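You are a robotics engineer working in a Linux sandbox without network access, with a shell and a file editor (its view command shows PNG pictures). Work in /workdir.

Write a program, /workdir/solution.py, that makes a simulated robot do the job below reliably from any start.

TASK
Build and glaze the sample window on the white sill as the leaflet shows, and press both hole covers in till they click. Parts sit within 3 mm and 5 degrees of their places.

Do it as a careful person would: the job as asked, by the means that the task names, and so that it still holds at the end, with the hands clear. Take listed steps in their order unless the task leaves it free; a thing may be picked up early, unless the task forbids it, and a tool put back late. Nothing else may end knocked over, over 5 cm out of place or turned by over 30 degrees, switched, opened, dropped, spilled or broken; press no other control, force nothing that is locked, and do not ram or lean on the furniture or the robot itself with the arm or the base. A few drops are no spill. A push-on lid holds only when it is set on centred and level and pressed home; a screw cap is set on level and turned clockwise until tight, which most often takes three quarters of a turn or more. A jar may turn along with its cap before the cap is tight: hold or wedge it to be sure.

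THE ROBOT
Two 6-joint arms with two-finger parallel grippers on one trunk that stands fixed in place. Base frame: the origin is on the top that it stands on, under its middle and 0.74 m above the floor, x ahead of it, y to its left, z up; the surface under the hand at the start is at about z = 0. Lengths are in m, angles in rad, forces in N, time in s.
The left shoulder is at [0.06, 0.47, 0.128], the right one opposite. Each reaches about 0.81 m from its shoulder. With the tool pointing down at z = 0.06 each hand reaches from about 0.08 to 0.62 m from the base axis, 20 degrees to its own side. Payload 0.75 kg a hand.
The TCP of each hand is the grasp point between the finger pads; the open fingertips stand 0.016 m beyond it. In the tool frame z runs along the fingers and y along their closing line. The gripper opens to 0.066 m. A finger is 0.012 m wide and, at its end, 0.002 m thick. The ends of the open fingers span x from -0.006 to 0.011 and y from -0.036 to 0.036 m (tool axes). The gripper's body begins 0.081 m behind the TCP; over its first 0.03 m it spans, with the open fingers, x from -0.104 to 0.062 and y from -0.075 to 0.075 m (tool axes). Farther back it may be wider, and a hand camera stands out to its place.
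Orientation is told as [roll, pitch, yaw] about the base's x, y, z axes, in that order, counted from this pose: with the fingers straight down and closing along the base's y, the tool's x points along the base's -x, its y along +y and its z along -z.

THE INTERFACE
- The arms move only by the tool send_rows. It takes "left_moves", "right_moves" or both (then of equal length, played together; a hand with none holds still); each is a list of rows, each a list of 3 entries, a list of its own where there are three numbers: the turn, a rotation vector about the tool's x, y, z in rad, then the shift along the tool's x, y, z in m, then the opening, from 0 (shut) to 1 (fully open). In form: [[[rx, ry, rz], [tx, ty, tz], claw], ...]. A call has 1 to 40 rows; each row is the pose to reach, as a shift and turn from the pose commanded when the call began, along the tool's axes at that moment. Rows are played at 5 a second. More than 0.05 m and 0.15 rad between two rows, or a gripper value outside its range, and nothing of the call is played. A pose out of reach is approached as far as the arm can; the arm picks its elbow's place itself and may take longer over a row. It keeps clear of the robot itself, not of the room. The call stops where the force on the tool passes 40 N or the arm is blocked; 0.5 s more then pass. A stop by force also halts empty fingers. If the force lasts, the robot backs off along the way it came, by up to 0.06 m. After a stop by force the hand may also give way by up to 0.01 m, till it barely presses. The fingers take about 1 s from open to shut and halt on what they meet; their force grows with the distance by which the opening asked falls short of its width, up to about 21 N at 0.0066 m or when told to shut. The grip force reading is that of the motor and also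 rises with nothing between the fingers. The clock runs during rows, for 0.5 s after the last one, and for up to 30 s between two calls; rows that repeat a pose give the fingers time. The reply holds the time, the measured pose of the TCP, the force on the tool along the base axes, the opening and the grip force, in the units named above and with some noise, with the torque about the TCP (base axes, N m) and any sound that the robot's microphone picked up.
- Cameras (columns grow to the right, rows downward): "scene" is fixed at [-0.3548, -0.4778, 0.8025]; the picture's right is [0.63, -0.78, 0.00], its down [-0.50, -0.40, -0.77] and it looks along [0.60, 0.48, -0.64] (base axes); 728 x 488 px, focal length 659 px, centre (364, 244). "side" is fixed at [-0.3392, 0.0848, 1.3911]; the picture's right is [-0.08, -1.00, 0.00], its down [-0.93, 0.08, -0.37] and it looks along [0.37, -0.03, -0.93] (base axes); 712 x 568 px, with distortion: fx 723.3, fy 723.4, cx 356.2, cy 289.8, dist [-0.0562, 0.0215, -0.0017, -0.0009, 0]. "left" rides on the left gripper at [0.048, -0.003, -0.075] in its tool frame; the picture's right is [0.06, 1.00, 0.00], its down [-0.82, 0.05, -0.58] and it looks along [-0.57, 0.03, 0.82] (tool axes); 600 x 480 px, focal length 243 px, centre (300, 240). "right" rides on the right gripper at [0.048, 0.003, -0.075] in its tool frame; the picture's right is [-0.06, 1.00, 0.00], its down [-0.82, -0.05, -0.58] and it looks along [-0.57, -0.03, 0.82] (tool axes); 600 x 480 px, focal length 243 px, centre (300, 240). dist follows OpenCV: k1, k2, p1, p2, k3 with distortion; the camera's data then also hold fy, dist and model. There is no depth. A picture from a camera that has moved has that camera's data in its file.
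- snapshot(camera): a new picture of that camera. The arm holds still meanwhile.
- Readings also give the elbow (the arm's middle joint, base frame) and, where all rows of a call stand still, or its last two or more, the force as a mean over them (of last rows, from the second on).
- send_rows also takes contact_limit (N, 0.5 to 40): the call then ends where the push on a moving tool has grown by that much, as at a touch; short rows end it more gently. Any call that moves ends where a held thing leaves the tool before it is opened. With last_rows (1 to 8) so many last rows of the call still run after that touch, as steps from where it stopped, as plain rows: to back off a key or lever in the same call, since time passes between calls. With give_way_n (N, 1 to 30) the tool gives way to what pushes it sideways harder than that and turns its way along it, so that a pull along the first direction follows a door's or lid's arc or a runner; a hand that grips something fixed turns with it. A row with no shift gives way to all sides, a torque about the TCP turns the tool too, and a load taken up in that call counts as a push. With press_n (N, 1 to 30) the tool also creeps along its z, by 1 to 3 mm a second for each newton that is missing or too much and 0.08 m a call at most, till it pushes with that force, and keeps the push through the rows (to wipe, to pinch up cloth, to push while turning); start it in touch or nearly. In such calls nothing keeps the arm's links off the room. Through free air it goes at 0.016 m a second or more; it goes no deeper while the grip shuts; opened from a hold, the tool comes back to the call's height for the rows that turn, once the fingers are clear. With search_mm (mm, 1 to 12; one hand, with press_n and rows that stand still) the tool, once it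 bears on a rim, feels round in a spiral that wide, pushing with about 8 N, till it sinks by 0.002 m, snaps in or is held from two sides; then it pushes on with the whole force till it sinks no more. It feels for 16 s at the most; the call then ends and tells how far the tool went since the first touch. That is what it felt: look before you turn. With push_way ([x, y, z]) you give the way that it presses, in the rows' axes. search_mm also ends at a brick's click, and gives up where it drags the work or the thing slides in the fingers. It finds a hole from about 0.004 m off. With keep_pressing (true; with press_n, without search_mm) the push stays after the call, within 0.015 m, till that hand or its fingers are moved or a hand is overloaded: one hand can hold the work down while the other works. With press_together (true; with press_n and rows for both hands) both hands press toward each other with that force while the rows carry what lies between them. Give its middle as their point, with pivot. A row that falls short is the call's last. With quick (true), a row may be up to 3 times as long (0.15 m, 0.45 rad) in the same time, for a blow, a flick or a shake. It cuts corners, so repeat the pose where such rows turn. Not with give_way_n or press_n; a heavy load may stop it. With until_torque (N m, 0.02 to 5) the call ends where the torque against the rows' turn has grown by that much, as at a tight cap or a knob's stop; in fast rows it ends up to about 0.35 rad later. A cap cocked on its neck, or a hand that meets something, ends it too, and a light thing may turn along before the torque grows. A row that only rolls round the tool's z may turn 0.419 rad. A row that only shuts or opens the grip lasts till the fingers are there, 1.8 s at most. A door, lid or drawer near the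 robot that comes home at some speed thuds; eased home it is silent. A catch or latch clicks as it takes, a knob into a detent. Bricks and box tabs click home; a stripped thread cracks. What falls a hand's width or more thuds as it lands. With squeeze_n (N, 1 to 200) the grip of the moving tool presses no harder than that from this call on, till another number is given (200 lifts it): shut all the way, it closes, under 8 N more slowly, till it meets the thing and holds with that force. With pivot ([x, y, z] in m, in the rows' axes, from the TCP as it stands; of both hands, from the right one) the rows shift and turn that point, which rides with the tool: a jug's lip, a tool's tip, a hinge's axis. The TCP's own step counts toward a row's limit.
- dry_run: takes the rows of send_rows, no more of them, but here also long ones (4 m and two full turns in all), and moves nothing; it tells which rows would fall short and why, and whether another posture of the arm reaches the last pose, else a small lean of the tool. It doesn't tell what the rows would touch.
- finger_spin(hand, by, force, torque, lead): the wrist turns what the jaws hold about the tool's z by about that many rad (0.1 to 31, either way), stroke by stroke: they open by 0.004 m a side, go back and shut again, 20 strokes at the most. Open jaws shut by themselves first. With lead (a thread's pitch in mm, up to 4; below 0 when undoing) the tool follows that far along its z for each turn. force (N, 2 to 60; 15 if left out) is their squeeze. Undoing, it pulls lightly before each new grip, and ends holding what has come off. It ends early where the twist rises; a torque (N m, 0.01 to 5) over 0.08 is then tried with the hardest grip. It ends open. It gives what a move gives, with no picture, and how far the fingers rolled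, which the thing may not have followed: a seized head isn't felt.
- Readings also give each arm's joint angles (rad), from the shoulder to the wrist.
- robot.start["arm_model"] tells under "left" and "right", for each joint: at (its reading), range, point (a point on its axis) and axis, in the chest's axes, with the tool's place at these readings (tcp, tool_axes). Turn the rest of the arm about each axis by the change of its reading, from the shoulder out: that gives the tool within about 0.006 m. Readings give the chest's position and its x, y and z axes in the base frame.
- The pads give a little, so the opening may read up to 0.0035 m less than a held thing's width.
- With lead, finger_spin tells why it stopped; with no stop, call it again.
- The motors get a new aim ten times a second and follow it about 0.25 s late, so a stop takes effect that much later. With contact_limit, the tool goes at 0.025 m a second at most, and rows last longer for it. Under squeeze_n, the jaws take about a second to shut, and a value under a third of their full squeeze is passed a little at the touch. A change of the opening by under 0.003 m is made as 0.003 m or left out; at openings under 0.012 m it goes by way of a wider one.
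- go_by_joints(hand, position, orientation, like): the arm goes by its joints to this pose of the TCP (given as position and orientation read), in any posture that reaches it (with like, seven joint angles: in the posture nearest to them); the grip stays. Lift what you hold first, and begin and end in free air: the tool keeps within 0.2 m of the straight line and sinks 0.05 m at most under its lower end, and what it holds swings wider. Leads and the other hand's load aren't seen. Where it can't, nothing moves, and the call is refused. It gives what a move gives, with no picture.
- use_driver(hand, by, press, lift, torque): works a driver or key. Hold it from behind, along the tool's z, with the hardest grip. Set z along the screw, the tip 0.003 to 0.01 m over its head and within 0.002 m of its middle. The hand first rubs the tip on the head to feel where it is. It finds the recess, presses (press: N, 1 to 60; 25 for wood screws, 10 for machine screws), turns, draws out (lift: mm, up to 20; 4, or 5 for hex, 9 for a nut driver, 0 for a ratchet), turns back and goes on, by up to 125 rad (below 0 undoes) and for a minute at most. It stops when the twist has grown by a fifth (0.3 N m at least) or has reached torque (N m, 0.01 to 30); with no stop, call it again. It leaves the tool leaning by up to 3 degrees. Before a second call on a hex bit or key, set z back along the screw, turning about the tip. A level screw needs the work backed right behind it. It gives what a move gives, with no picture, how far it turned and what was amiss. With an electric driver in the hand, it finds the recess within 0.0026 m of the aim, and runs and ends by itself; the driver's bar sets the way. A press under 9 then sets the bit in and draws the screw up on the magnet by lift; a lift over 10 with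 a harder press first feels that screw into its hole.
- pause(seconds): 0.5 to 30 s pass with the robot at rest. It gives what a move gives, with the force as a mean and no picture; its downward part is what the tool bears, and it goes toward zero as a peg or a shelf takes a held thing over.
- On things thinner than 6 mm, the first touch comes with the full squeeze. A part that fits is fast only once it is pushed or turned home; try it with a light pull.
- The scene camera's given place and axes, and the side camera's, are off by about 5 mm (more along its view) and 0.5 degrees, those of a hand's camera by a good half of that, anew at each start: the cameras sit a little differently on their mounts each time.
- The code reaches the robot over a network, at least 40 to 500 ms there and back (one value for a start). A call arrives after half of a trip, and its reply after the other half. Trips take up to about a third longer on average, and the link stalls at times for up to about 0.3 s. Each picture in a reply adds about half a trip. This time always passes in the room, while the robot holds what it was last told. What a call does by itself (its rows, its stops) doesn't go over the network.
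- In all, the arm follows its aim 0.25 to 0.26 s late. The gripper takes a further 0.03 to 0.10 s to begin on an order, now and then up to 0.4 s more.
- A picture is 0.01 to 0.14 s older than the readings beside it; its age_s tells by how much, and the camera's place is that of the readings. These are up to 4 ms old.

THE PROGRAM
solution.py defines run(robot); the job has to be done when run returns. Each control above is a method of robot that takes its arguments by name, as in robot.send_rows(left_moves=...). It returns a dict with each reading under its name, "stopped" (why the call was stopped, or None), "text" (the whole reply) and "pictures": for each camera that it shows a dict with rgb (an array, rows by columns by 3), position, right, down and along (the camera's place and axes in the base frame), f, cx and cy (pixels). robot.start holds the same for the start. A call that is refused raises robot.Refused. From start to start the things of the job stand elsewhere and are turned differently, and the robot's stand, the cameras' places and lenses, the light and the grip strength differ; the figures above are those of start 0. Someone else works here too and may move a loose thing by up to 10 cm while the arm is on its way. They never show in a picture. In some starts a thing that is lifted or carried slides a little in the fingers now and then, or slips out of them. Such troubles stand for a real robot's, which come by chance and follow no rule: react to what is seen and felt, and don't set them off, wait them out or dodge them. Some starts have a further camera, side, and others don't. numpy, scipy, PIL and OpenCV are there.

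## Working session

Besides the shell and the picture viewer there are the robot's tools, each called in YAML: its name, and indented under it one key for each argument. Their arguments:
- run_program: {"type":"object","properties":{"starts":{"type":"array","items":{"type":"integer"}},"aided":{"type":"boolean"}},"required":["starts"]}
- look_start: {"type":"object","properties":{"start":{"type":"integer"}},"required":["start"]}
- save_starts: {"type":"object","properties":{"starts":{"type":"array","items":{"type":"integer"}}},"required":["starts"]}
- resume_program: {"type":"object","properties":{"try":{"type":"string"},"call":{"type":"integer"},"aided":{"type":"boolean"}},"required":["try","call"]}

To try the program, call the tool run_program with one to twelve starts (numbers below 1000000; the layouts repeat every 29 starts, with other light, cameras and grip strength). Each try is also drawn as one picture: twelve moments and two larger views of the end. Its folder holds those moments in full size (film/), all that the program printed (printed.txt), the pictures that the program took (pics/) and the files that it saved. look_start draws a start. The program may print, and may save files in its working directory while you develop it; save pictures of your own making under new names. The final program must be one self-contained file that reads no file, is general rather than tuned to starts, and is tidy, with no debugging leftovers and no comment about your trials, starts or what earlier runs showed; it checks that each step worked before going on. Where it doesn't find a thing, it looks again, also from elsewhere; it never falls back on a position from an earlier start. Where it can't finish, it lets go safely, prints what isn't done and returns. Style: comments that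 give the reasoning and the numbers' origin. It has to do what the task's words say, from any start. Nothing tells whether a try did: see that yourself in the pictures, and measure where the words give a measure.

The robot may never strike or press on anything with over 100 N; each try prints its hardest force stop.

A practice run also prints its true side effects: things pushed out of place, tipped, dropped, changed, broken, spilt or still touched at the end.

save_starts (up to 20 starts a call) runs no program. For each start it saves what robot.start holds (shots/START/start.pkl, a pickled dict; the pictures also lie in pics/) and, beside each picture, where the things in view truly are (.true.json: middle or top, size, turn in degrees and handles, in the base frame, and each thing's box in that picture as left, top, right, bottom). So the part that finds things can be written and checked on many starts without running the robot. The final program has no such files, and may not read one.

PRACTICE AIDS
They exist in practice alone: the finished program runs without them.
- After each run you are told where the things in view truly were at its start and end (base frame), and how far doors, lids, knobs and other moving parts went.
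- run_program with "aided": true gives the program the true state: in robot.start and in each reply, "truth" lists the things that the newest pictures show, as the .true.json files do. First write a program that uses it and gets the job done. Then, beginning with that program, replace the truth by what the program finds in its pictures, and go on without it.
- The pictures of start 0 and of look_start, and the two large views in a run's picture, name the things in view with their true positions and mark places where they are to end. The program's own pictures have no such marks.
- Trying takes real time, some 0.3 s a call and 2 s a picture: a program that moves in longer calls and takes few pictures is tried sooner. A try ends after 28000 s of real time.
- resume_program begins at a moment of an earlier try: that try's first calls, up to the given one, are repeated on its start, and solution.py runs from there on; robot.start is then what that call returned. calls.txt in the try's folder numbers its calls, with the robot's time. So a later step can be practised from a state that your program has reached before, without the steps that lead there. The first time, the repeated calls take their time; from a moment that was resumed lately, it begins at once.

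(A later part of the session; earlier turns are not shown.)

```bash
cd /workdir; cat src/00* 2>/dev/null; cat src/10_geom* src/20_shapes* src/30_vision*
```

```text
import functools
import itertools
import re
import types

import cv2
import numpy as np
from scipy.spatial import cKDTree
from scipy.spatial.transform import Rotation

MM = 1e-3
DEG = np.pi / 180


class Trouble(Exception):
    """A step did not work out; the text says what was seen or felt."""


class Hopeless(Exception):
    """There is no point in trying again."""


# ---------------------------------------------------------------------------
# Rigid poses: 4 x 4 matrices, singly or in stacks
# ---------------------------------------------------------------------------

def turn(axis, angle):
    """Rotation about x (0), y (1) or z (2)."""
    angle = np.asarray(angle, float)
    m = np.tile(np.eye(4), angle.shape + (1, 1))
    i, j = (axis + 1) % 3, (axis + 2) % 3
    m[..., i, i] = m[..., j, j] = np.cos(angle)
    m[..., j, i] = np.sin(angle)
    m[..., i, j] = -np.sin(angle)
    return m


def shift(x=0.0, y=0.0, z=0.0):
    offset = np.stack(np.broadcast_arrays(x, y, z), -1)
    m = np.tile(np.eye(4), offset.shape[:-1] + (1, 1))
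    m[..., :3, 3] = offset
    return m


def flat_pose(x, y, yaw):
    """A pose on the table."""
    return shift(x, y) @ turn(2, yaw)


def inverse(m):
    out = np.zeros_like(m)
    out[..., :3, :3] = np.swapaxes(m[..., :3, :3], -1, -2)
    out[..., :3, 3:] = -out[..., :3, :3] @ m[..., :3, 3:]
    out[..., 3, 3] = 1
    return out


def apply(m, points):
    """Points (n x 3) under one pose, or under each pose of a stack."""
    points = np.asarray(points, float)
    if points.ndim == 1:
        return m[..., :3, :3] @ points + m[..., :3, 3]
    return points @ np.swapaxes(m[..., :3, :3], -1, -2) + m[..., None, :3, 3]


def from_twist(v):
    """The pose for [shift, rotation vector]."""
    v = np.asarray(v, float)
    m = shift(v[..., 0], v[..., 1], v[..., 2])
    m[..., :3, :3] = Rotation.from_rotvec(v[..., 3:]).as_matrix()
    return m


def to_twist(m):
    return np.concatenate([m[..., :3, 3], Rotation.from_matrix(m[..., :3, :3]).as_rotvec()], -1)


def yaw_of(m):
    return np.arctan2(m[..., 1, 0], m[..., 0, 0])


def norm(v):
    return np.linalg.norm(v, axis=-1)


def grid(*axes):
    """All combinations of the given values, one flat array for each axis."""
    return [a.ravel() for a in np.meshgrid(*axes, indexing='ij')]


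TOOL_DOWN = np.diag([-1.0, 1.0, -1.0, 1.0])     # the tool's axes at zero roll, pitch and yaw


# ---------------------------------------------------------------------------
# Kinematics. Lengths are those of robot.start["arm_model"]; the six joints are
# base, shoulder, elbow, forearm roll, wrist pitch and tool roll.
# ---------------------------------------------------------------------------

UPPER_ARM = (0.06, 0.0, 0.3)
FOREARM = 0.3
HAND_LENGTH = 0.1997        # wrist centre to TCP
# The model's joint ranges less a margin for the offsets that calibration finds. The elbow
# also stays 0.25 rad short of straight and the wrist 0.25 rad off its singular line.
JOINT_LOW = np.array([-2.9, -1.7, 0.45, -2.0, 0.25, -2.93])
JOINT_HIGH = np.array([2.9, 1.17, 2.85, 2.0, 2.12, 2.93])


def arm_frames(shoulder, q):
    """The frames at the elbow and at the wrist centre, and the tool's pose."""
    q = np.asarray(q, float)
    elbow = shift(*shoulder) @ turn(2, q[..., 0]) @ turn(1, q[..., 1]) @ shift(*UPPER_ARM)
    wrist = elbow @ turn(1, q[..., 2]) @ shift(z=FOREARM)
    hand = wrist @ turn(2, q[..., 3]) @ turn(1, q[..., 4]) @ turn(2, q[..., 5])
    return elbow, wrist, hand @ shift(z=HAND_LENGTH)


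def forward(shoulder, q):
    return arm_frames(shoulder, q)[2]


def solve_joints(shoulder, tool):
    """Elbow-up joint angles for tool poses; NaN where the wrist is out of reach."""
    wrist = tool[..., :3, 3] - tool[..., :3, 2] * HAND_LENGTH - shoulder
    upper, crank = norm(UPPER_ARM), np.arctan2(UPPER_ARM[0], UPPER_ARM[2])
    cosine = ((wrist ** 2).sum(-1) - upper ** 2 - FOREARM ** 2) / (2 * upper * FOREARM)
    bend = np.arccos(np.where(np.abs(cosine) <= 1, cosine, np.nan))
    base = np.arctan2(wrist[..., 1], wrist[..., 0])
    lean = (np.arctan2(norm(wrist[..., :2]), wrist[..., 2]) - crank
            - np.arctan2(FOREARM * np.sin(bend), upper + FOREARM * np.cos(bend)))
    m = turn(1, -(lean + bend + crank)) @ turn(2, -base) @ tool
    return np.stack([base, lean, bend + crank, np.arctan2(m[..., 1, 2], m[..., 0, 2]),
                     np.arccos(np.clip(m[..., 2, 2], -1, 1)),
                     np.arctan2(m[..., 2, 1], -m[..., 2, 0])], -1)


def in_range(q):
    return ((q >= JOINT_LOW) & (q <= JOINT_HIGH)).all(-1)


# ---------------------------------------------------------------------------
# Shapes. All sizes are in mm and were measured by fitting these models to
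# close pictures from the hand cameras. A shape stands on its own z = 0.
# ---------------------------------------------------------------------------

TABLE, RED, WOOD, BLUE, WHITE, GREY, BLACK, PLAIN, NOT_TABLE = range(9)      # colour classes


def ring(points):
    return [(points[i], points[(i + 1) % len(points)]) for i in range(len(points))]


def rectangle(x0, x1, y0, y1, z):
    return ring([(x0, y0, z), (x1, y0, z), (x1, y1, z), (x0, y1, z)])


def uprights(x0, x1, y0, y1, z0, z1):
    return [((x, y, z0), (x, y, z1)) for x in (x0, x1) for y in (y0, y1)]


def circle(x, y, z, radius, corners=20):
    return [(x + radius * np.cos(a), y + radius * np.sin(a), z)
            for a in np.arange(corners) * 2 * np.pi / corners]


def box(x0, x1, y0, y1, z0, z1):
    return [sorted((x0, x1)), sorted((y0, y1)), sorted((z0, z1))]


def box_edges(x0, x1, y0, y1, z0, z1):
    return (rectangle(x0, x1, y0, y1, z0) + rectangle(x0, x1, y0, y1, z1)
            + uprights(x0, x1, y0, y1, z0, z1))


def patch(colour, xs, ys, zs):
    """Points that should show in the given colour."""
    return [(x, y, z, colour) for x, y, z in itertools.product(xs, ys, zs)]


class Shape:
    """edges: what the fine fit looks for; solids: boxes that hide edges; marks: coloured
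    points for the coarse search; bulk: boxes that the hands keep off; bodies: corner sets of
    round pieces, whose outline depends on the view."""

    def __init__(self, name, edges, solids, marks, bulk=None, bodies=(), spacing=0.009):
        self.name = name
        self.edges = np.array(edges, float).reshape(-1, 2, 3) * MM
        self.solids = np.array(solids, float).reshape(-1, 3, 2) * MM
        self.marks = np.array([m[:3] for m in marks], float) * MM
        self.colours = np.array([m[3] for m in marks], int)
        self.bodies = [np.array(b, float) * MM for b in bodies]
        if bulk is None:
            self.bulk = np.stack([self.solids[..., 0].min(0), self.solids[..., 1].max(0)], -1)[None]
        else:
            self.bulk = np.array(bulk, float) * MM
        self.low, self.high = self.bulk[..., 0].min(0), self.bulk[..., 1].max(0)
        self.middle = (self.low + self.high) / 2
        self.corners = np.array(list(itertools.product(*zip(self.low, self.high))))
        self.skin = np.vstack([box_skin(b, spacing) for b in self.bulk])


def box_skin(bounds, spacing):
    """Points on the faces of a box, close enough that no finger passes between them."""
    axes = [np.linspace(a, b, int(np.ceil((b - a) / spacing)) + 1) for a, b in bounds]
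    points = np.stack(grid(*axes), -1)
    return points[((points == bounds[:, 0]) | (points == bounds[:, 1])).any(1)]


# The sill's frame: x across it, y along it. Heights count from the table.
BOARD_TOP, SILL_TOP = 12.0, 40.2
SOCKET_Y, RECESS_Y = 178.2, (-126.1, -52.05, 52.05, 126.1)
SOCKET_DEPTH, RECESS_DEPTH = 20.0, 5.0


def make_jig():
    """The white sill, clamped on its wooden board."""
    top, rail_top, clamp_top = SILL_TOP, SILL_TOP + 7.9, BOARD_TOP + 11.6
    edges = (rectangle(-45, 45, -215, 215, BOARD_TOP) + rectangle(-18, 18, -190, 190, BOARD_TOP)
             + uprights(-18, 18, -190, 190, BOARD_TOP, top))
    bulk = [box(-45, 45, -215, 215, 0, BOARD_TOP), box(-18, 18, -190, 190, BOARD_TOP, top)]
    solids = list(bulk)
    marks = (patch(WHITE, (-14, 0, 14), (-155, -95, -83, -25, 25, 83, 95, 155), [top])
             + patch(WOOD, (-40, -27, 27, 40), (-195, -90, -30, 30, 90, 195), [BOARD_TOP])
             + patch(WOOD, (-20, 0, 20), (-209, -200, 200, 209), [BOARD_TOP])
             + patch(TABLE, (-52, 52), range(-200, 201, 50), [0])
             + patch(TABLE, (-30, -10, 10, 30), (-223, 223), [0]))
    for y in (-SOCKET_Y, 0, SOCKET_Y):
        edges += rectangle(-14.2, 14.2, y - 8.2, y + 8.2, top)
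    for y in RECESS_Y:
        edges += rectangle(-11.5, 11.5, y - 13.4, y + 13.4, top)
    for end in (-1, 1):
        edges.append(((-18, end * 190, top), (18, end * 190, top)))
        near, far = end * 22.65, end * 155.4
        for side in (-1, 1):
            outer, inner = side * 18, side * 14.65
            rail = (outer, inner, near, far)
            clamp = (outer, side * 37.9, end * 115.9, end * 164.9, BOARD_TOP, clamp_top)
            edges += rectangle(*rail, rail_top) + uprights(*rail, top, rail_top) + box_edges(*clamp)
            edges += [((inner, near, top), (inner, far, top)), ((outer, 0, top), (outer, near, top)),
                      ((outer, far, top), (outer, end * 190, top))]
            solids += [box(*rail, top - 1, rail_top), box(*clamp)]
            bulk += [box(*rail, top, rail_top), box(*clamp)]
        marks += patch(RED, (-34, -28, -22), end * np.linspace(120, 161, 5), [clamp_top])
    return Shape('sill', edges, solids, marks, bulk)


def make_spigot():
    """16 x 28 x 46, with both ends chamfered."""
    edges = box_edges(-8, 8, -14, 14, 3.3, 42.7)
    for z, shoulder in ((0, 3.3), (46, 42.7)):
        edges += rectangle(-6, 6, -12, 12, z)
        edges += [((8 * i, 14 * j, shoulder), (6 * i, 12 * j, z)) for i in (-1, 1) for j in (-1, 1)]
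    solids = [box(-8, 8, -14, 14, 3.3, 42.7), box(-6, 6, -12, 12, 0, 46)]
    return Shape('spigot', edges, solids, patch(GREY, (-5.5, 5.5), (-11, 0, 11), (4, 17, 30, 43)))


def make_block():
    """A setting block: 26 along its groove (x), 22 wide, 18 high."""
    half = [(11, 2), (11, 18), (6.9, 18), (3.75, 11.6), (3.75, 7.7)]
    profile = half + [(-y, z) for y, z in reversed(half)]
    edges = [((-13, y, z), (13, y, z)) for y, z in profile]
    for x in (-13, 13):
        edges += ring([(x, y, z) for y, z in profile])
    solids = [box(-13, 13, -11, 11, 2, 7.7), box(-11, 11, -9, 9, 0, 3)]
    for side in (-1, 1):
        solids += [box(-13, 13, side * 11, side * 6.9, 2, 18), box(-13, 13, side * 11, side * 3.75, 2, 11.6)]
    return Shape('setting block', edges, solids, patch(BLUE, (-11, 0, 11), (-9, 9), (3, 9, 16)))


POST_HEIGHT = 104.0


def make_post(name, grooves):
    """A tube, 23.8 x 36 outside, with a glazing groove toward each side of x in grooves."""
    h, wall, lip = POST_HEIGHT, 11.9, 20.6
    back = -lip if -1 in grooves else -wall
    edges = rectangle(-8.2, 8.2, -14.2, 14.2, h) + rectangle(-8.2, 8.2, -14.2, 14.2, 0)
    solids = []
    for side in (-1, 1):
        y = side * 18
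        edges += ring([(back, y, 0), (lip, y, 0), (lip, y, h), (back, y, h)])
        solids += [box(side * 8.2, side * wall, -18, 18, 0, h), box(-wall, wall, side * 14.2, y, 0, h)]
        if side not in grooves:
            edges += [((side * wall, -18, z), (side * wall, 18, z)) for z in (0, h)]
            continue
        inner, outer = side * wall, side * lip
        edges += [((inner, -6.9, h), (inner, 6.9, h)), ((inner, -3.8, 0), (inner, 3.8, 0))]
        for s in (-1, 1):
            face = [(s * 18, h), (s * 6.9, h), (s * 3.8, h - 6), (s * 3.8, 0), (s * 18, 0)]
            edges += ring([(outer, *p) for p in face])[:-1]
            edges += [((inner, *p), (outer, *p)) for p in face[1:4]]
            solids += [box(side * 8.2, outer, s * 6.9, s * 18, 0, h),
                       box(side * 8.2, outer, s * 3.8, s * 18, 0, h - 6)]
    marks = patch(PLAIN, (back + 3, lip - 3), (-15, 15), np.linspace(4, h - 3, 7))
    return Shape(name, edges, solids, marks)


PANE_HEIGHT = 98.0


def make_pane(name):
    size = (-75.4, 75.4, -2.75, 2.75, 0, PANE_HEIGHT)
    return Shape(name, box_edges(*size), [box(*size)], patch(BLUE, range(-70, 71, 20), [0], (40, 65, 93)))


RAIL_TOP, RAIL_SHOULDER, HOLE_X = 37.0, 15.0, 178.0


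def make_rail():
    size = (-190, 190, -18, 18, RAIL_SHOULDER, RAIL_TOP)
    edges = rectangle(*size[:4], RAIL_TOP) + uprights(*size)
    solids = [box(*size)]
    for x in (-SOCKET_Y, 0, SOCKET_Y):
        peg = (x - 8, x + 8, -14, 14, 5, RAIL_SHOULDER)
        edges += uprights(*peg) + rectangle(*peg[:5]) + rectangle(x - 5, x + 5, -11, 11, 0)
        solids += [box(*peg), box(x - 5, x + 5, -11, 11, 0, 5)]
    for end in (-1, 1):
        edges += ring(circle(end * HOLE_X, 0, RAIL_TOP, 6.35, 12))
        edges.append(((end * 190, -18, RAIL_SHOULDER), (end * 190, 18, RAIL_SHOULDER)))
        for side in (-18, 18):
            lip = [(0, RAIL_SHOULDER), (23, RAIL_SHOULDER), (23, 7), (155, 7), (155, RAIL_SHOULDER),
                   (190, RAIL_SHOULDER)]
            edges += ring([(end * x, side, z) for x, z in lip])[:-1]
            solids.append(box(end * 23, end * 155, side, side * 0.22, 7, RAIL_SHOULDER + 1))
    marks = (patch(WHITE, np.linspace(-160, 160, 9), (-14, 14), [RAIL_TOP])
             + patch(WHITE, (-186, 186), (-14, -10, 10, 14), [RAIL_TOP])
             + patch(TABLE, (-198, 198), (-12, 0, 12), [RAIL_TOP]))
    return Shape('head rail', edges, solids, marks)


COVER_STEM, COVER_TOP = 8.0, 16.0


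def make_cover():
    head = circle(0, 0, COVER_TOP, 9.6) + circle(0, 0, 15, 10.5) + circle(0, 0, COVER_STEM, 10.5)
    stem = circle(0, 0, COVER_STEM, 6.1) + circle(0, 0, 3, 6.1) + circle(0, 0, 0, 5.3)
    return Shape('hole cover', [], [box(-7, 7, -7, 7, 9, 15)], patch(BLACK, (-6, 0, 6), (-6, 0, 6), (9, 15)),
                 [box(-10.5, 10.5, -10.5, 10.5, 0, COVER_TOP)], [head, stem])


RACK_SLOT_X, RACK_FLOOR = 30.0, 6.0


def make_rack():
    """The wooden block whose two slots run along y."""
    size = (-50, 50, -60, 60, 0, 30)
    # The panes tint most of the wood, so the outline on the table has to tell where it is.
    marks = (patch(WOOD, (-44, 0, 44), (-45, 0, 45), [28]) + patch(NOT_TABLE, (-46, -12, 12, 46), (-56, 56), [2])
             + patch(NOT_TABLE, (-46, 46), (-20, 20), [2])
             + patch(TABLE, (-55, 55), (-50, 0, 50), [0]) + patch(TABLE, (-12, 0, 12), (-65, 65), [0]))
    return Shape('rack', box_edges(*size), [box(*size)], marks)


def make_tray():
    """The small wooden plate with two holes. It takes no part in the job, but is in the way."""
    size = (-16, 16, -50, 50, 0, 8)
    return Shape('tray', box_edges(*size), [box(*size)], patch(WOOD, (-12, 12), range(-45, 46, 18), [8]))


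def make_leaflet():
    """A card, 420 wide and 265 high, that leans back by 30 degrees from its foot at x = 0."""
    lean = np.tan(30 * DEG)
    edges = ring([(0, -210, 2), (0, 210, 2), (265 * lean, 210, 265), (265 * lean, -210, 265)])
    marks = patch(TABLE, [-8], range(-200, 201, 40), [0])
< truncated lines 364-420 >
...atrix()
    return pose


class View:
    """One picture, as a pinhole camera would have taken it."""

    def __init__(self, picture, arm=None):
        self.rgb = np.ascontiguousarray(picture['rgb'], np.uint8)
        self.focal = picture['f']
        self.centre = np.array([picture['cx'], picture['cy']]) - 0.5    # pixel i spans i .. i + 1
        if picture.get('dist') is not None:
            lens = np.array([[self.focal, 0, self.centre[0]], [0, self.focal, self.centre[1]], [0, 0, 1]])
            self.rgb = cv2.undistort(self.rgb, lens, np.asarray(picture['dist'], float))
        self.size = np.array(self.rgb.shape[1::-1])
        self.given = given_pose(picture)
        self.arm = arm
        self.blockers = []      # what blocks this picture alone, as (shape, pose)
        self.free = np.pad(np.ones(self.size[::-1] - 8, bool), 4)       # pixels that show the room
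        if arm is not None:
            self.joints, self.gap = arm.joints_for_camera(self.given), arm.gap
            self.mask_fingers()

    @property
    def pose(self):
        """Where the camera was, by the arm's present calibration."""
        if self.arm is None:
            return self.given
        return forward(self.arm.shoulder, self.joints + self.arm.offsets) @ self.arm.mount

    def project(self, points):
        """Pixels for points in the camera's frame."""
        return points[..., :2] / np.maximum(points[..., 2:], 1e-3) * self.focal + self.centre

    def pixels(self, points):
        """Rows, columns and whether the picture shows the room there."""
        uv = np.clip(self.project(points), 0, self.size - 1).round().astype(int)
        rows, columns = uv[..., 1], uv[..., 0]
        return rows, columns, self.free[rows, columns] & (points[..., 2] > 0.02)

    def mask_fingers(self):
        mask = np.pad(np.zeros(self.size[::-1] - 2, np.uint8), 1, constant_values=1)
        for side in (-1, 1):
            near, far, inner, outer = finger_corners(self.gap, side)
            outline = [outer + [0, side * 0.15, 0], outer, near, far, inner]
            uv = self.project(apply(inverse(self.arm.mount), outline))
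            uv[-1] = uv[-2] + (uv[-1] - uv[-2]) * 2     # the inner edge runs on out of the picture
            cv2.fillPoly(mask, [np.vstack([uv, [uv[0, 0], uv[-1, 1]]]).round().astype(np.int32)], 1)
        mask[-25:] = 1      # the gripper's body may show along the lower border
        self.free = cv2.dilate(mask, np.ones((7, 7), np.uint8)) == 0

    def tone(self):
        """Near-logarithmic brightness, so that edges count alike in light and shade."""
        return np.log(self.rgb.astype(np.float32) + 25) * 100

    def classes(self):
        """How well each pixel fits each colour class, 0 to 255.

        Colours are log ratios to the green table, which takes out the camera's cast: neutral
        grey then reads -0.40 (green over red) and -0.21 (green over blue), and the table
        scatters by a fifth of that."""
        light = np.log(cv2.GaussianBlur(self.rgb.astype(np.float32), (0, 0), 0.7) + 4)
        colour = np.stack([light[..., 1] - light[..., 0], light[..., 1] - light[..., 2], light[..., 1]], -1)
        rows, columns, seen = self.pixels(apply(inverse(self.pose), TABLE_POINTS))
        samples = colour[rows[seen], columns[seen]]
        samples = samples[(np.abs(samples - TABLE_COLOUR) < [0.22, 0.2, 1.0]).all(1)]
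        table = np.median(samples, 0) if len(samples) > 25 else TABLE_COLOUR
        green, yellow, bright = np.moveaxis(colour - table.astype(np.float32), -1, 0)
        greyness = -(0.40 * green + 0.21 * yellow) / 0.204
        tint = 0.886 * yellow - 0.465 * green       # across that line: toward red, or below 0 toward blue
        plain = ramp(greyness, 0.25, 0.45) * ramp(greyness, 1.6, 1.3) * ramp(np.abs(tint - 0.03), 0.2, 0.13)
        maps = [None] * 9
        maps[TABLE] = ramp(greyness, 0.4, 0.22) * ramp(np.abs(tint), 0.16, 0.1)
        maps[RED] = ramp(green, -0.9, -1.1)
        maps[WOOD] = ramp(green, -0.42, -0.52) * ramp(green, -1.1, -0.9) * ramp(yellow, -0.02, 0.08)
        maps[BLUE] = ramp(yellow, -0.3, -0.44) * ramp(green, -0.32, -0.17)
        maps[WHITE] = plain * ramp(bright, -0.3, 0.1)
        maps[GREY] = plain * ramp(bright, -1.3, -1.0)
        maps[BLACK] = plain * ramp(bright, 0.0, -0.3)
        maps[PLAIN], maps[NOT_TABLE] = plain, 1 - maps[TABLE]
        return (np.array(maps) * 255).astype(np.uint8)


def hidden(points, eye, boxes, shrink=0.15 * MM):
    """Whether the line from each point to the eye passes through one of the boxes."""
    way = eye - points
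    way = np.where(np.abs(way) < 1e-9, 1e-9, way)[:, None]
    a = (boxes[None, :, :, 0] + shrink - points[:, None]) / way
    b = (boxes[None, :, :, 1] - shrink - points[:, None]) / way
    enter, leave = np.minimum(a, b).max(2), np.maximum(a, b).min(2)
    return ((leave > enter) & (leave > 0) & (enter < 1)).any(1)


def blocked(points, eye, blockers):
    """Whether other things, given as (shape, pose), stand between the points and the eye."""
    out = np.zeros(len(points), bool)
    for shape, pose in blockers:
        back = inverse(pose)
        out |= hidden(apply(back, points), apply(back, eye), shape.bulk, -0.5 * MM)
    return out


def colour_score(view, shape, poses, keep=slice(None)):
    """For poses in the camera's frame: the share of marks in the right colour less the share
    in a wrong one. Marks that can't be seen count for nothing."""
    rows, columns, seen = view.pixels(apply(poses, shape.marks[keep]))
    return (seen * (view.classes[shape.colours[keep], rows, columns] / 127.5 - 1)).mean(-1)


def climb(score, start, spread, rounds=7, count=250):
    """Maximise a rough score by sampling ever closer round the best tenth of the samples."""
    random = np.random.default_rng(0)
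    middle, spread = np.array(start, float), np.array(spread, float)
    for _ in range(rounds):
        tries = middle + spread * random.standard_normal((count, len(middle)))
        tries[0] = middle
        best = tries[np.argsort(-score(tries))[:count // 10]]
        middle, spread = best.mean(0), 0.75 * best.std(0) + 0.25 * spread
    return middle, float(score(middle[None])[0])


# ---------------------------------------------------------------------------
# Fitting a shape's edges to pictures
# ---------------------------------------------------------------------------

def outline_edges(view, shape, pose):
    """The shape's own edges, and the outlines that its round pieces have in this view."""
    edges, earlier = [shape.edges], []
    for body in shape.bodies:
        uv = view.project(apply(pose, body)).astype(np.float32)
        hull = cv2.convexHull(uv, returnPoints=False)[:, 0]
        pairs = np.stack([hull, np.roll(hull, -1)], 1)
        keep = [all(cv2.pointPolygonTest(other, tuple(map(float, uv[pair].mean(0))), True) < -0.5
                    for other in earlier) for pair in pairs]
        edges.append(body[pairs[keep]])
        earlier.append(uv[hull])
    return np.concatenate(edges)


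def edge_samples(view, camera, shape, pose, blockers=(), spacing=4.0):
    """Visible points on the shape's edges, with their pixels and the edges' normals there."""
    seen_as = inverse(camera) @ pose
    edges = outline_edges(view, shape, seen_as)
    way = edges[:, 1] - edges[:, 0]
    ends = [np.clip(view.project(apply(seen_as, edges[:, i])), -300, 900) for i in (0, 1)]
    counts = np.maximum((norm(ends[1] - ends[0]) / spacing).round().astype(int), 1)
    edge = np.repeat(np.arange(len(edges)), counts)
    along = (np.arange(len(edge)) - np.repeat(np.cumsum(counts) - counts, counts) + 0.5) / counts[edge]
    points, way = edges[edge, 0] + along[:, None] * way[edge], way[edge]
    keep = view.pixels(apply(seen_as, points))[2]
    points, way = points[keep], way[keep]
    keep = ~hidden(points, inverse(seen_as)[:3, 3], shape.solids)
    points, way = points[keep], way[keep]
    keep = ~blocked(apply(pose, points), camera[:3, 3], [*blockers, *view.blockers])
    points, way = points[keep], way[keep]
    uv = view.project(apply(seen_as, points))
    step = view.project(apply(seen_as, points + 1e-3 * way)) - uv
    return points, uv, np.stack([-step[:, 1], step[:, 0]], 1) / (norm(step)[:, None] + 1e-12)


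def cross_sections(tone, uv, normals, reach):
    """The picture's slope across each edge, in half pixels from -reach to reach."""
    steps = np.arange(-reach - 1, reach + 1.01, 0.5)
    tangents = normals[:, ::-1] * [1, -1]
    section = 0
    for aside in (-1.5, -0.5, 0.5, 1.5):
        at = (uv[:, None] + steps[:, None] * normals[:, None] + aside * tangents[:, None]).astype(np.float32)
        section = section + cv2.remap(tone, at[..., 0], at[..., 1], cv2.INTER_CUBIC,
                                      borderMode=cv2.BORDER_REPLICATE) / 4
    return steps[1:-1], section[:, 2:] - section[:, :-2]


def best_peak(steps, slope, reach):
    """Offset and strength of the strongest slope, with nearer ones preferred."""
    inner = slope[:, 1:-1]
    peak = (inner >= slope[:, :-2]) & (inner > slope[:, 2:]) & (inner > 3)      # 3: above the grain
    merit = np.where(peak, np.sqrt(np.abs(inner)) * np.exp(-0.5 * (steps[1:-1] / (0.7 * reach)) ** 2), 0)
    i, j = np.arange(len(slope)), merit.argmax(1) + 1
    a, b, c = slope[i, j - 1], slope[i, j], slope[i, j + 1]
    offset = steps[j] + np.clip(0.25 * (a - c) / np.minimum(a - 2 * b + c, -1e-6), -0.5, 0.5)
    return offset, np.where(merit.max(1) > 0, b, 0)


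def twist_jacobian(view, frame, points, normals):
    """Pixels along the normals for a twist about frame (its pose in the camera's frame)."""
    depth = points[:, 2:]
    pull = np.hstack([normals / depth, -(normals * points[:, :2]).sum(1)[:, None] / depth ** 2]) * view.focal
    return np.hstack([pull @ frame[:3, :3], np.cross(points - frame[:3, 3], pull) @ frame[:3, :3]])


class Fit:
    """pose; information about a twist in the fit's frame; support: the share of the visible
    edge that was found; found: how many samples that is."""

    def __init__(self, pose, information, support, found):
        self.pose, self.information, self.support, self.found = pose, information, support, found
        self.merit = support * min(found / 14, 1)       # a few samples prove nothing
        self.gain = found - 0.35 * found / max(support, 0.01)      # beyond what chance would find


def fit_edges(shape, pose, sights, frame, sigma, reaches=(6, 4, 3, 2), blockers=()):
    """Move the pose till the shape's edges lie on the pictures' edges.

    sights are (view, camera pose). The pose is expected to be right to sigma, as a twist about
    frame. Each round searches reach pixels to both sides of every edge."""
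    prior = np.diag(1 / np.asarray(sigma, float) ** 2)
    held, twist = inverse(frame) @ pose, np.zeros(6)
    for reach in reaches:
        matches = []
        for view, camera in sights:
            points, uv, normals = edge_samples(view, camera, shape, pose, blockers)
            if len(points):
                steps, slope = cross_sections(view.tone, uv, normals, reach)
                offset, strength = best_peak(steps, np.sqrt((slope ** 2).mean(2)), reach)
                matches.append((view, inverse(camera), points, uv + offset[:, None] * normals, normals, strength))
        if not matches:
            return Fit(pose, np.zeros((6, 6)), 0.0, 0.0)
        strength = np.concatenate([m[5] for m in matches])
        for _ in range(4):
            moved = frame @ shift(*twist[:3])
            jacobian, misses = [], []
            for view, back, points, goal, normals, _ in matches:
                seen = apply(back @ pose, points)
                jacobian.append(twist_jacobian(view, back @ moved, seen, normals))
                misses.append(((view.project(seen) - goal) * normals).sum(1))
            jacobian, misses = np.vstack(jacobian), np.concatenate(misses)
            # Neighbouring samples err alike, so each counts as if it were good to reach / 2 pixels.
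            weight = np.minimum(strength / 12, 1) / (1 + (4 * misses / reach) ** 2) * (2 / reach) ** 2
            information = jacobian.T @ (jacobian * weight[:, None])
            twist = twist - np.linalg.solve(information + prior, jacobian.T @ (weight * misses) + prior @ twist)
            pose = frame @ from_twist(twist) @ held
    hits = np.minimum(strength / 8, 1) * np.exp(-0.5 * (misses / 0.7) ** 2)
    return Fit(pose, information, float(hits.mean()), float(hits.sum()))


def best_fit(fits, enough=1.0):
    """The best supported of these fits; they are worked out only till one is good enough."""
    best = None
    for fit in fits:
        if best is None or fit.merit > best.merit:
            best = fit
        if best.merit > enough:
            break
    return best


def fit_mount(view, mount):
    """The camera's true place on the hand, from where the dark, open fingers show."""
    edges = []
    for side in (-1, 1):
        near, far, inner, outer = finger_corners(view.gap, side)
        # Each edge runs so that its normal points away from the finger.
        edges += [pair[::side] for pair in ((near, far), (far, inner), (outer, near))]
    points = np.vstack([np.linspace(a, b, int(norm(b - a) / MM) + 2)[1:-1] for a, b in edges])
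    ways = np.vstack([np.tile(b - a, (int(norm(b - a) / MM), 1)) for a, b in edges])
    tone = view.tone.mean(2)
    # For the wide search the brightness is capped, which leaves the fingers' outline as the
    # only strong edge.
    capped = np.minimum(tone, np.median(tone[~view.free]) + 55)
    prior = np.diag(1 / np.array([2.5 * MM] * 3 + [0.004] * 3) ** 2)    # the stated mounting errors
    twist = np.zeros(6)
    for reach in (20, 14, 10, 6, 4, 3, 2, 2):
        back = from_twist(twist) @ inverse(mount)
        uv = view.project(apply(back, points))
        step = view.project(apply(back, points + 1e-3 * ways)) - uv
        normals = np.stack([-step[:, 1], step[:, 0]], 1) / norm(step)[:, None]
        sections = cross_sections(capped if reach > 3 else tone, uv, normals, reach)
        offset, strength = best_peak(*sections, 10 * reach)
        strength = strength * ((uv > 3) & (uv < view.size - 4)).all(1)
        goal = uv + offset[:, None] * normals
        for _ in range(3):
            seen = apply(from_twist(twist) @ inverse(mount), points)
            misses = ((view.project(seen) - goal) * normals).sum(1)
            jacobian = twist_jacobian(view, np.eye(4), seen, normals)
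            weight = np.minimum(strength / 12, 1) / (1 + (4 * misses / reach) ** 2) * (2 / reach) ** 2
            information = jacobian.T @ (jacobian * weight[:, None])
            twist = twist - np.linalg.solve(information + prior, jacobian.T @ (weight * misses) + prior @ twist)
    hits = (strength > 6) & (np.abs(misses) < 0.7)
    return Fit(mount @ inverse(from_twist(twist)), information / 10 + prior, hits.mean(), hits.sum())
```

```bash
cd /workdir; tail -n 32 src/20_shapes*; head -n 36 src/30_vision*; cat src/40_arm* 
```

```text
    marks = patch(TABLE, [-8], range(-200, 201, 40), [0])
    for z in (6, 30, 60, 100, 150, 200, 255):
        marks += patch(WHITE, [z * lean], (-204, -70, 70, 204), [z]) + patch(TABLE, [z * lean], (-218, 218), [z])
    steps = [box(z * lean, 193, -210, 210, z, z + 13.25) for z in np.arange(20) * 13.25]
    return Shape('leaflet', edges, [box(160, 193, -210, 210, 0, 3)], marks, steps, spacing=0.03)


def make_stand():
    """The robot's own trunk and the feet of its arms, in the base frame."""
    bulk = [box(-55, 55, -40, 40, 0, 90), box(-40, 40, -55, 55, 0, 90)]
    bulk += [box(-0.3 * z - 45, -0.3 * z + 40, -40, 40, z, z + 70) for z in range(90, 500, 70)]
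    for y in (-470, 470):
        bulk += [box(-140, 160, y - 45, y + 45, 0, 13), box(-10, 130, y - 75, y + 75, 0, 13),
                 box(15, 105, y - 100, y + 100, 0, 13), box(-130, 120, y - 30, y + 30, 0, 160),
                 box(-130, 105, y - 48, y + 48, 0, 160), box(30, 90, y - 60, y + 60, 0, 160)]
    return Shape('trunk', [], bulk, [], bulk, spacing=0.02)


JIG, SPIGOT, BLOCK, RAIL, COVER = make_jig(), make_spigot(), make_block(), make_rail(), make_cover()
STILE, MULLION = make_post('stile', [1]), make_post('mullion', [-1, 1])
PANES = GREEN_PANE, BLUE_PANE = make_pane('green pane'), make_pane('blue pane')
RACK, TRAY, LEAFLET, STAND = make_rack(), make_tray(), make_leaflet(), make_stand()


def joined(parts):
    """One shape of several (shape, pose) that stand square to one another."""
    def moved(name):
        return np.vstack([np.sort(apply(pose, getattr(shape, name).transpose(0, 2, 1)), 1).transpose(0, 2, 1)
                          for shape, pose in parts]) / MM

    edges = np.vstack([apply(pose, shape.edges) for shape, pose in parts]) / MM
    return Shape('window', edges, moved('solids'), [], moved('bulk'))


# ---------------------------------------------------------------------------
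# Pictures
# ---------------------------------------------------------------------------

# Corners of a finger's outline in the tool frame, y counted outward from the pad: the tip's
# near and far corner, a point up the inner edge and one up the outer edge.
FINGER_CORNERS = np.array([[8.21, 0.65, 16.62], [-1.17, -0.07, 14.73],
                           [-24.62, 6.47, -50.0], [16.47, 19.38, -25.0]]) * MM
TABLE_POINTS = np.stack(grid(np.arange(-0.05, 0.6, 0.015), np.arange(-0.5, 0.55, 0.015), [0]), 1)
TABLE_COLOUR = np.array([0.42, 0.17, 4.7])      # its log ratios and brightness without a cast


def finger_corners(gap, side):
    return (FINGER_CORNERS + [0, gap / 2, 0]) * [1, side, 1]


def ramp(value, zero, one):
    return np.clip((value - zero) / (one - zero), 0, 1)


def given_pose(picture):
    axes = np.array([picture['right'], picture['down'], picture['along']], float).T
    pose = shift(*picture['position'])
    pose[:3, :3] = Rotation.from_matrix(axes).as_matrix()
    return pose


class View:
    """One picture, as a pinhole camera would have taken it."""

    def __init__(self, picture, arm=None):
        self.rgb = np.ascontiguousarray(picture['rgb'], np.uint8)
        self.focal = picture['f']
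        self.centre = np.array([picture['cx'], picture['cy']]) - 0.5    # pixel i spans i .. i + 1


# ---------------------------------------------------------------------------
# The arms
# ---------------------------------------------------------------------------

FULL_GAP = 0.066
# The hand cameras' nominal places in the tool frame, as the start pictures give them.
MOUNTS = {'left': from_twist([0.0476, -0.0028, -0.0755, -0.4901, -0.4616, 1.4592]),
          'right': from_twist([0.0476, 0.0028, -0.0755, -0.4691, -0.4981, 1.5740])}


class Link:
    """The robot, with its newest readings."""

    def __init__(self, robot):
        self.robot, self.readings = robot, robot.start
        self.clicks = 0     # how many have been heard so far

    def call(self, name, **arguments):
        try:
            reply = getattr(self.robot, name)(**arguments)
        except self.robot.Refused as refusal:
            raise Trouble(f'{name} was refused: {refusal}') from refusal
        if 'left_position' in reply:
            self.readings = reply
        self.clicks += bool(re.search('snap|click', str(reply.get('heard'))))
        return reply


class Arm:
    """One arm. Poses and joints are true ones unless they are called read or aim: the true
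    joints are the read ones plus offsets, which calibration finds."""

    def __init__(self, link, side):
        self.link, self.side = link, side
        start = link.robot.start
        self.shoulder = np.add(start['chest position'], start['arm_model'][side]['point'][1]).round(3)
        self.offsets = np.zeros(6)
        self.mount = MOUNTS[side]
        # A picture's camera place differs from the tool's reading by a fixed shift.
        seen = given_pose(start['pictures'][side]) @ inverse(MOUNTS[side])
        self.camera_bias = shift(*(self.read_pose() - seen)[:3, 3])
        self.start_afresh()
        self.opening = FULL_GAP
        self.holding = None

    def start_afresh(self):
        """At the start and after a stop, the robot aims at where the hand is read."""
        self.aim = self.read_joints()
        self.lag = np.zeros(6)      # by how much the joints would rest behind the aim without friction
        self.doubt = 10.0           # the variance of lag, in units of one move's scatter

    def reading(self, name):
        return self.link.readings[f'{self.side}_{name}']

    @property
    def gap(self):
        return self.reading('finger_gap')

    def read_pose(self):
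        pose = shift(*self.reading('position'))
        pose[:3, :3] = Rotation.from_euler('xyz', self.reading('orientation')).as_matrix()
        return pose @ TOOL_DOWN

    def read_joints(self):
        q = solve_joints(self.shoulder, self.read_pose())
        if np.isnan(q).any():       # fully stretched: the coarser joint readings will do
            q = np.array(self.reading('joint angles'))[[0, 1, 3, 4, 5, 6]]
            q = q * ([-1, 1, 1, -1, 1, -1] if self.side == 'left' else 1)
        return q

    def joints_for_camera(self, camera):
        q = solve_joints(self.shoulder, self.camera_bias @ camera @ inverse(MOUNTS[self.side]))
        return self.read_joints() if np.isnan(q).any() else q

    def joints(self):
        return self.read_joints() + self.offsets

    def pose(self):
        return forward(self.shoulder, self.joints())

    def solve(self, tool):
        return solve_joints(self.shoulder, tool)

    def look(self):
        return View(self.link.call('snapshot', camera=self.side)['pictures'][self.side], self)

    def dead_band(self):
        """How far each joint's aim must lead it before friction lets it move (rad), measured with
        small steps in free air. The shoulder's friction grows with its load, so with the reach."""
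        reach = norm((apply(self.pose(), [0, 0, -HAND_LENGTH]) - self.shoulder)[:2])
        return np.array([2.6, max(30 * reach, 6.0), 7.0, 3.0, 3.6, 2.7]) * 1e-3

    def rows(self, aims):
        poses = inverse(forward(self.shoulder, self.aim)) @ forward(self.shoulder, aims)
        claw = float(np.clip(self.opening / FULL_GAP, 0, 1))
        return [[twist[3:].tolist(), twist[:3].tolist(), claw] for twist in to_twist(poses)]

    def play(self, aims, free=True, **options):
        """Send rows of aimed joints; tells why the robot stopped, if it did.

        A move that ends free of touch tells the lag. Each move also scatters by about 0.6 mm,
        which must not be chased, so the lag is averaged over the moves in one posture."""
        for first in range(0, len(aims), 40):
            part = np.array(aims[first:first + 40])
            expected = before = self.read_joints()
            reply = self.link.call('send_rows', **{f'{self.side}_moves': self.rows(part)}, **options)
            if reply['stopped'] or 'out of reach' in reply['text']:
                self.start_afresh()
                return reply['stopped'] or 'out of reach'
            self.aim, band = part[-1], self.dead_band()
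            for rest in part - self.lag:
                expected = np.clip(expected, rest - band, rest + band)
            self.doubt += 0.2 + (norm(expected - before) / 0.15) ** 2
            if free:
                self.lag = self.lag + (expected - self.read_joints()) * self.doubt / (self.doubt + 1)
                self.doubt /= self.doubt + 1
        return None

    def allowed(self, goal):
        """Whether the robot, which keeps its own distance from its body, would go down to this pose."""
        over = self.solve(shift(z=np.array([0.2, 0.1, 0])) @ goal) - self.offsets
        if np.isnan(over).any():
            return False
        aims = np.vstack([np.linspace(self.aim, over[0], 14)[1:], over[1:]])
        reply = self.link.call('dry_run', **{f'{self.side}_moves': self.rows(aims)})
        short = re.search(r'fall short: row ([\d, ]+)', reply['text'])
        return not short or str(len(aims)) not in re.findall(r'\d+', short.group(1))

    def follow(self, path, speed=0.03):
        """Move through these joints with at most speed metres a row, easing in and out."""
        path = np.vstack([self.aim, np.asarray(path) - self.offsets + self.lag])
        fine = np.vstack([np.linspace(a, b, 8, endpoint=False) for a, b in zip(path, path[1:])] + [path[-1]])
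        poses = forward(self.shoulder, fine)
        steps = to_twist(inverse(poses[:-1]) @ poses[1:])
        # A row may turn 0.15 rad; 0.12 leaves room for the bends between the fine steps.
        rows = np.maximum.reduce([norm(steps[:, :3]) / speed, norm(steps[:, 3:]) / 0.12,
                                  np.abs(np.diff(fine, axis=0)).max(1) / 0.12]) + 1e-6
        along = np.r_[0, np.cumsum(rows)]
        for count in range(1, 400):
            pace = np.minimum(np.minimum(np.arange(1, count + 1), np.arange(count, 0, -1)) / 2.5, 1)
            if pace.sum() >= along[-1]:
                break
        marks = np.cumsum(pace) / pace.sum() * along[-1]
        return self.play(np.stack([np.interp(marks, along, fine[:, j]) for j in range(6)], 1))

    def grip(self, opening):
        """Take the strain off the joints, so that the hand stays put, then move the fingers."""
        self.play([self.read_joints() + self.lag], free=False)
        self.opening = float(np.clip(opening, 0, FULL_GAP))
        self.play([self.aim], free=False)

    def glide(self, goal, pace=0.012, **options):
        """Straight to goal from where the hand has got to, with each joint's lag and dead band
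        made up for."""
        pose, q = self.pose(), self.joints()
        twist = to_twist(inverse(pose) @ goal)
        count = int(max(norm(twist[:3]) / pace, norm(twist[3:]) / 0.06)) + 1
        steps = self.solve(pose @ from_twist(np.linspace(0, twist, count + 1)[1:])) - q
        if np.isnan(steps).any() or np.abs(np.diff(steps, axis=0, prepend=0)).max() > 0.4:
            return 'out of reach'
        push = self.dead_band() * np.clip(steps / 0.002, -1, 1)
        return self.play(self.read_joints() + self.lag + steps + push, **options)
```

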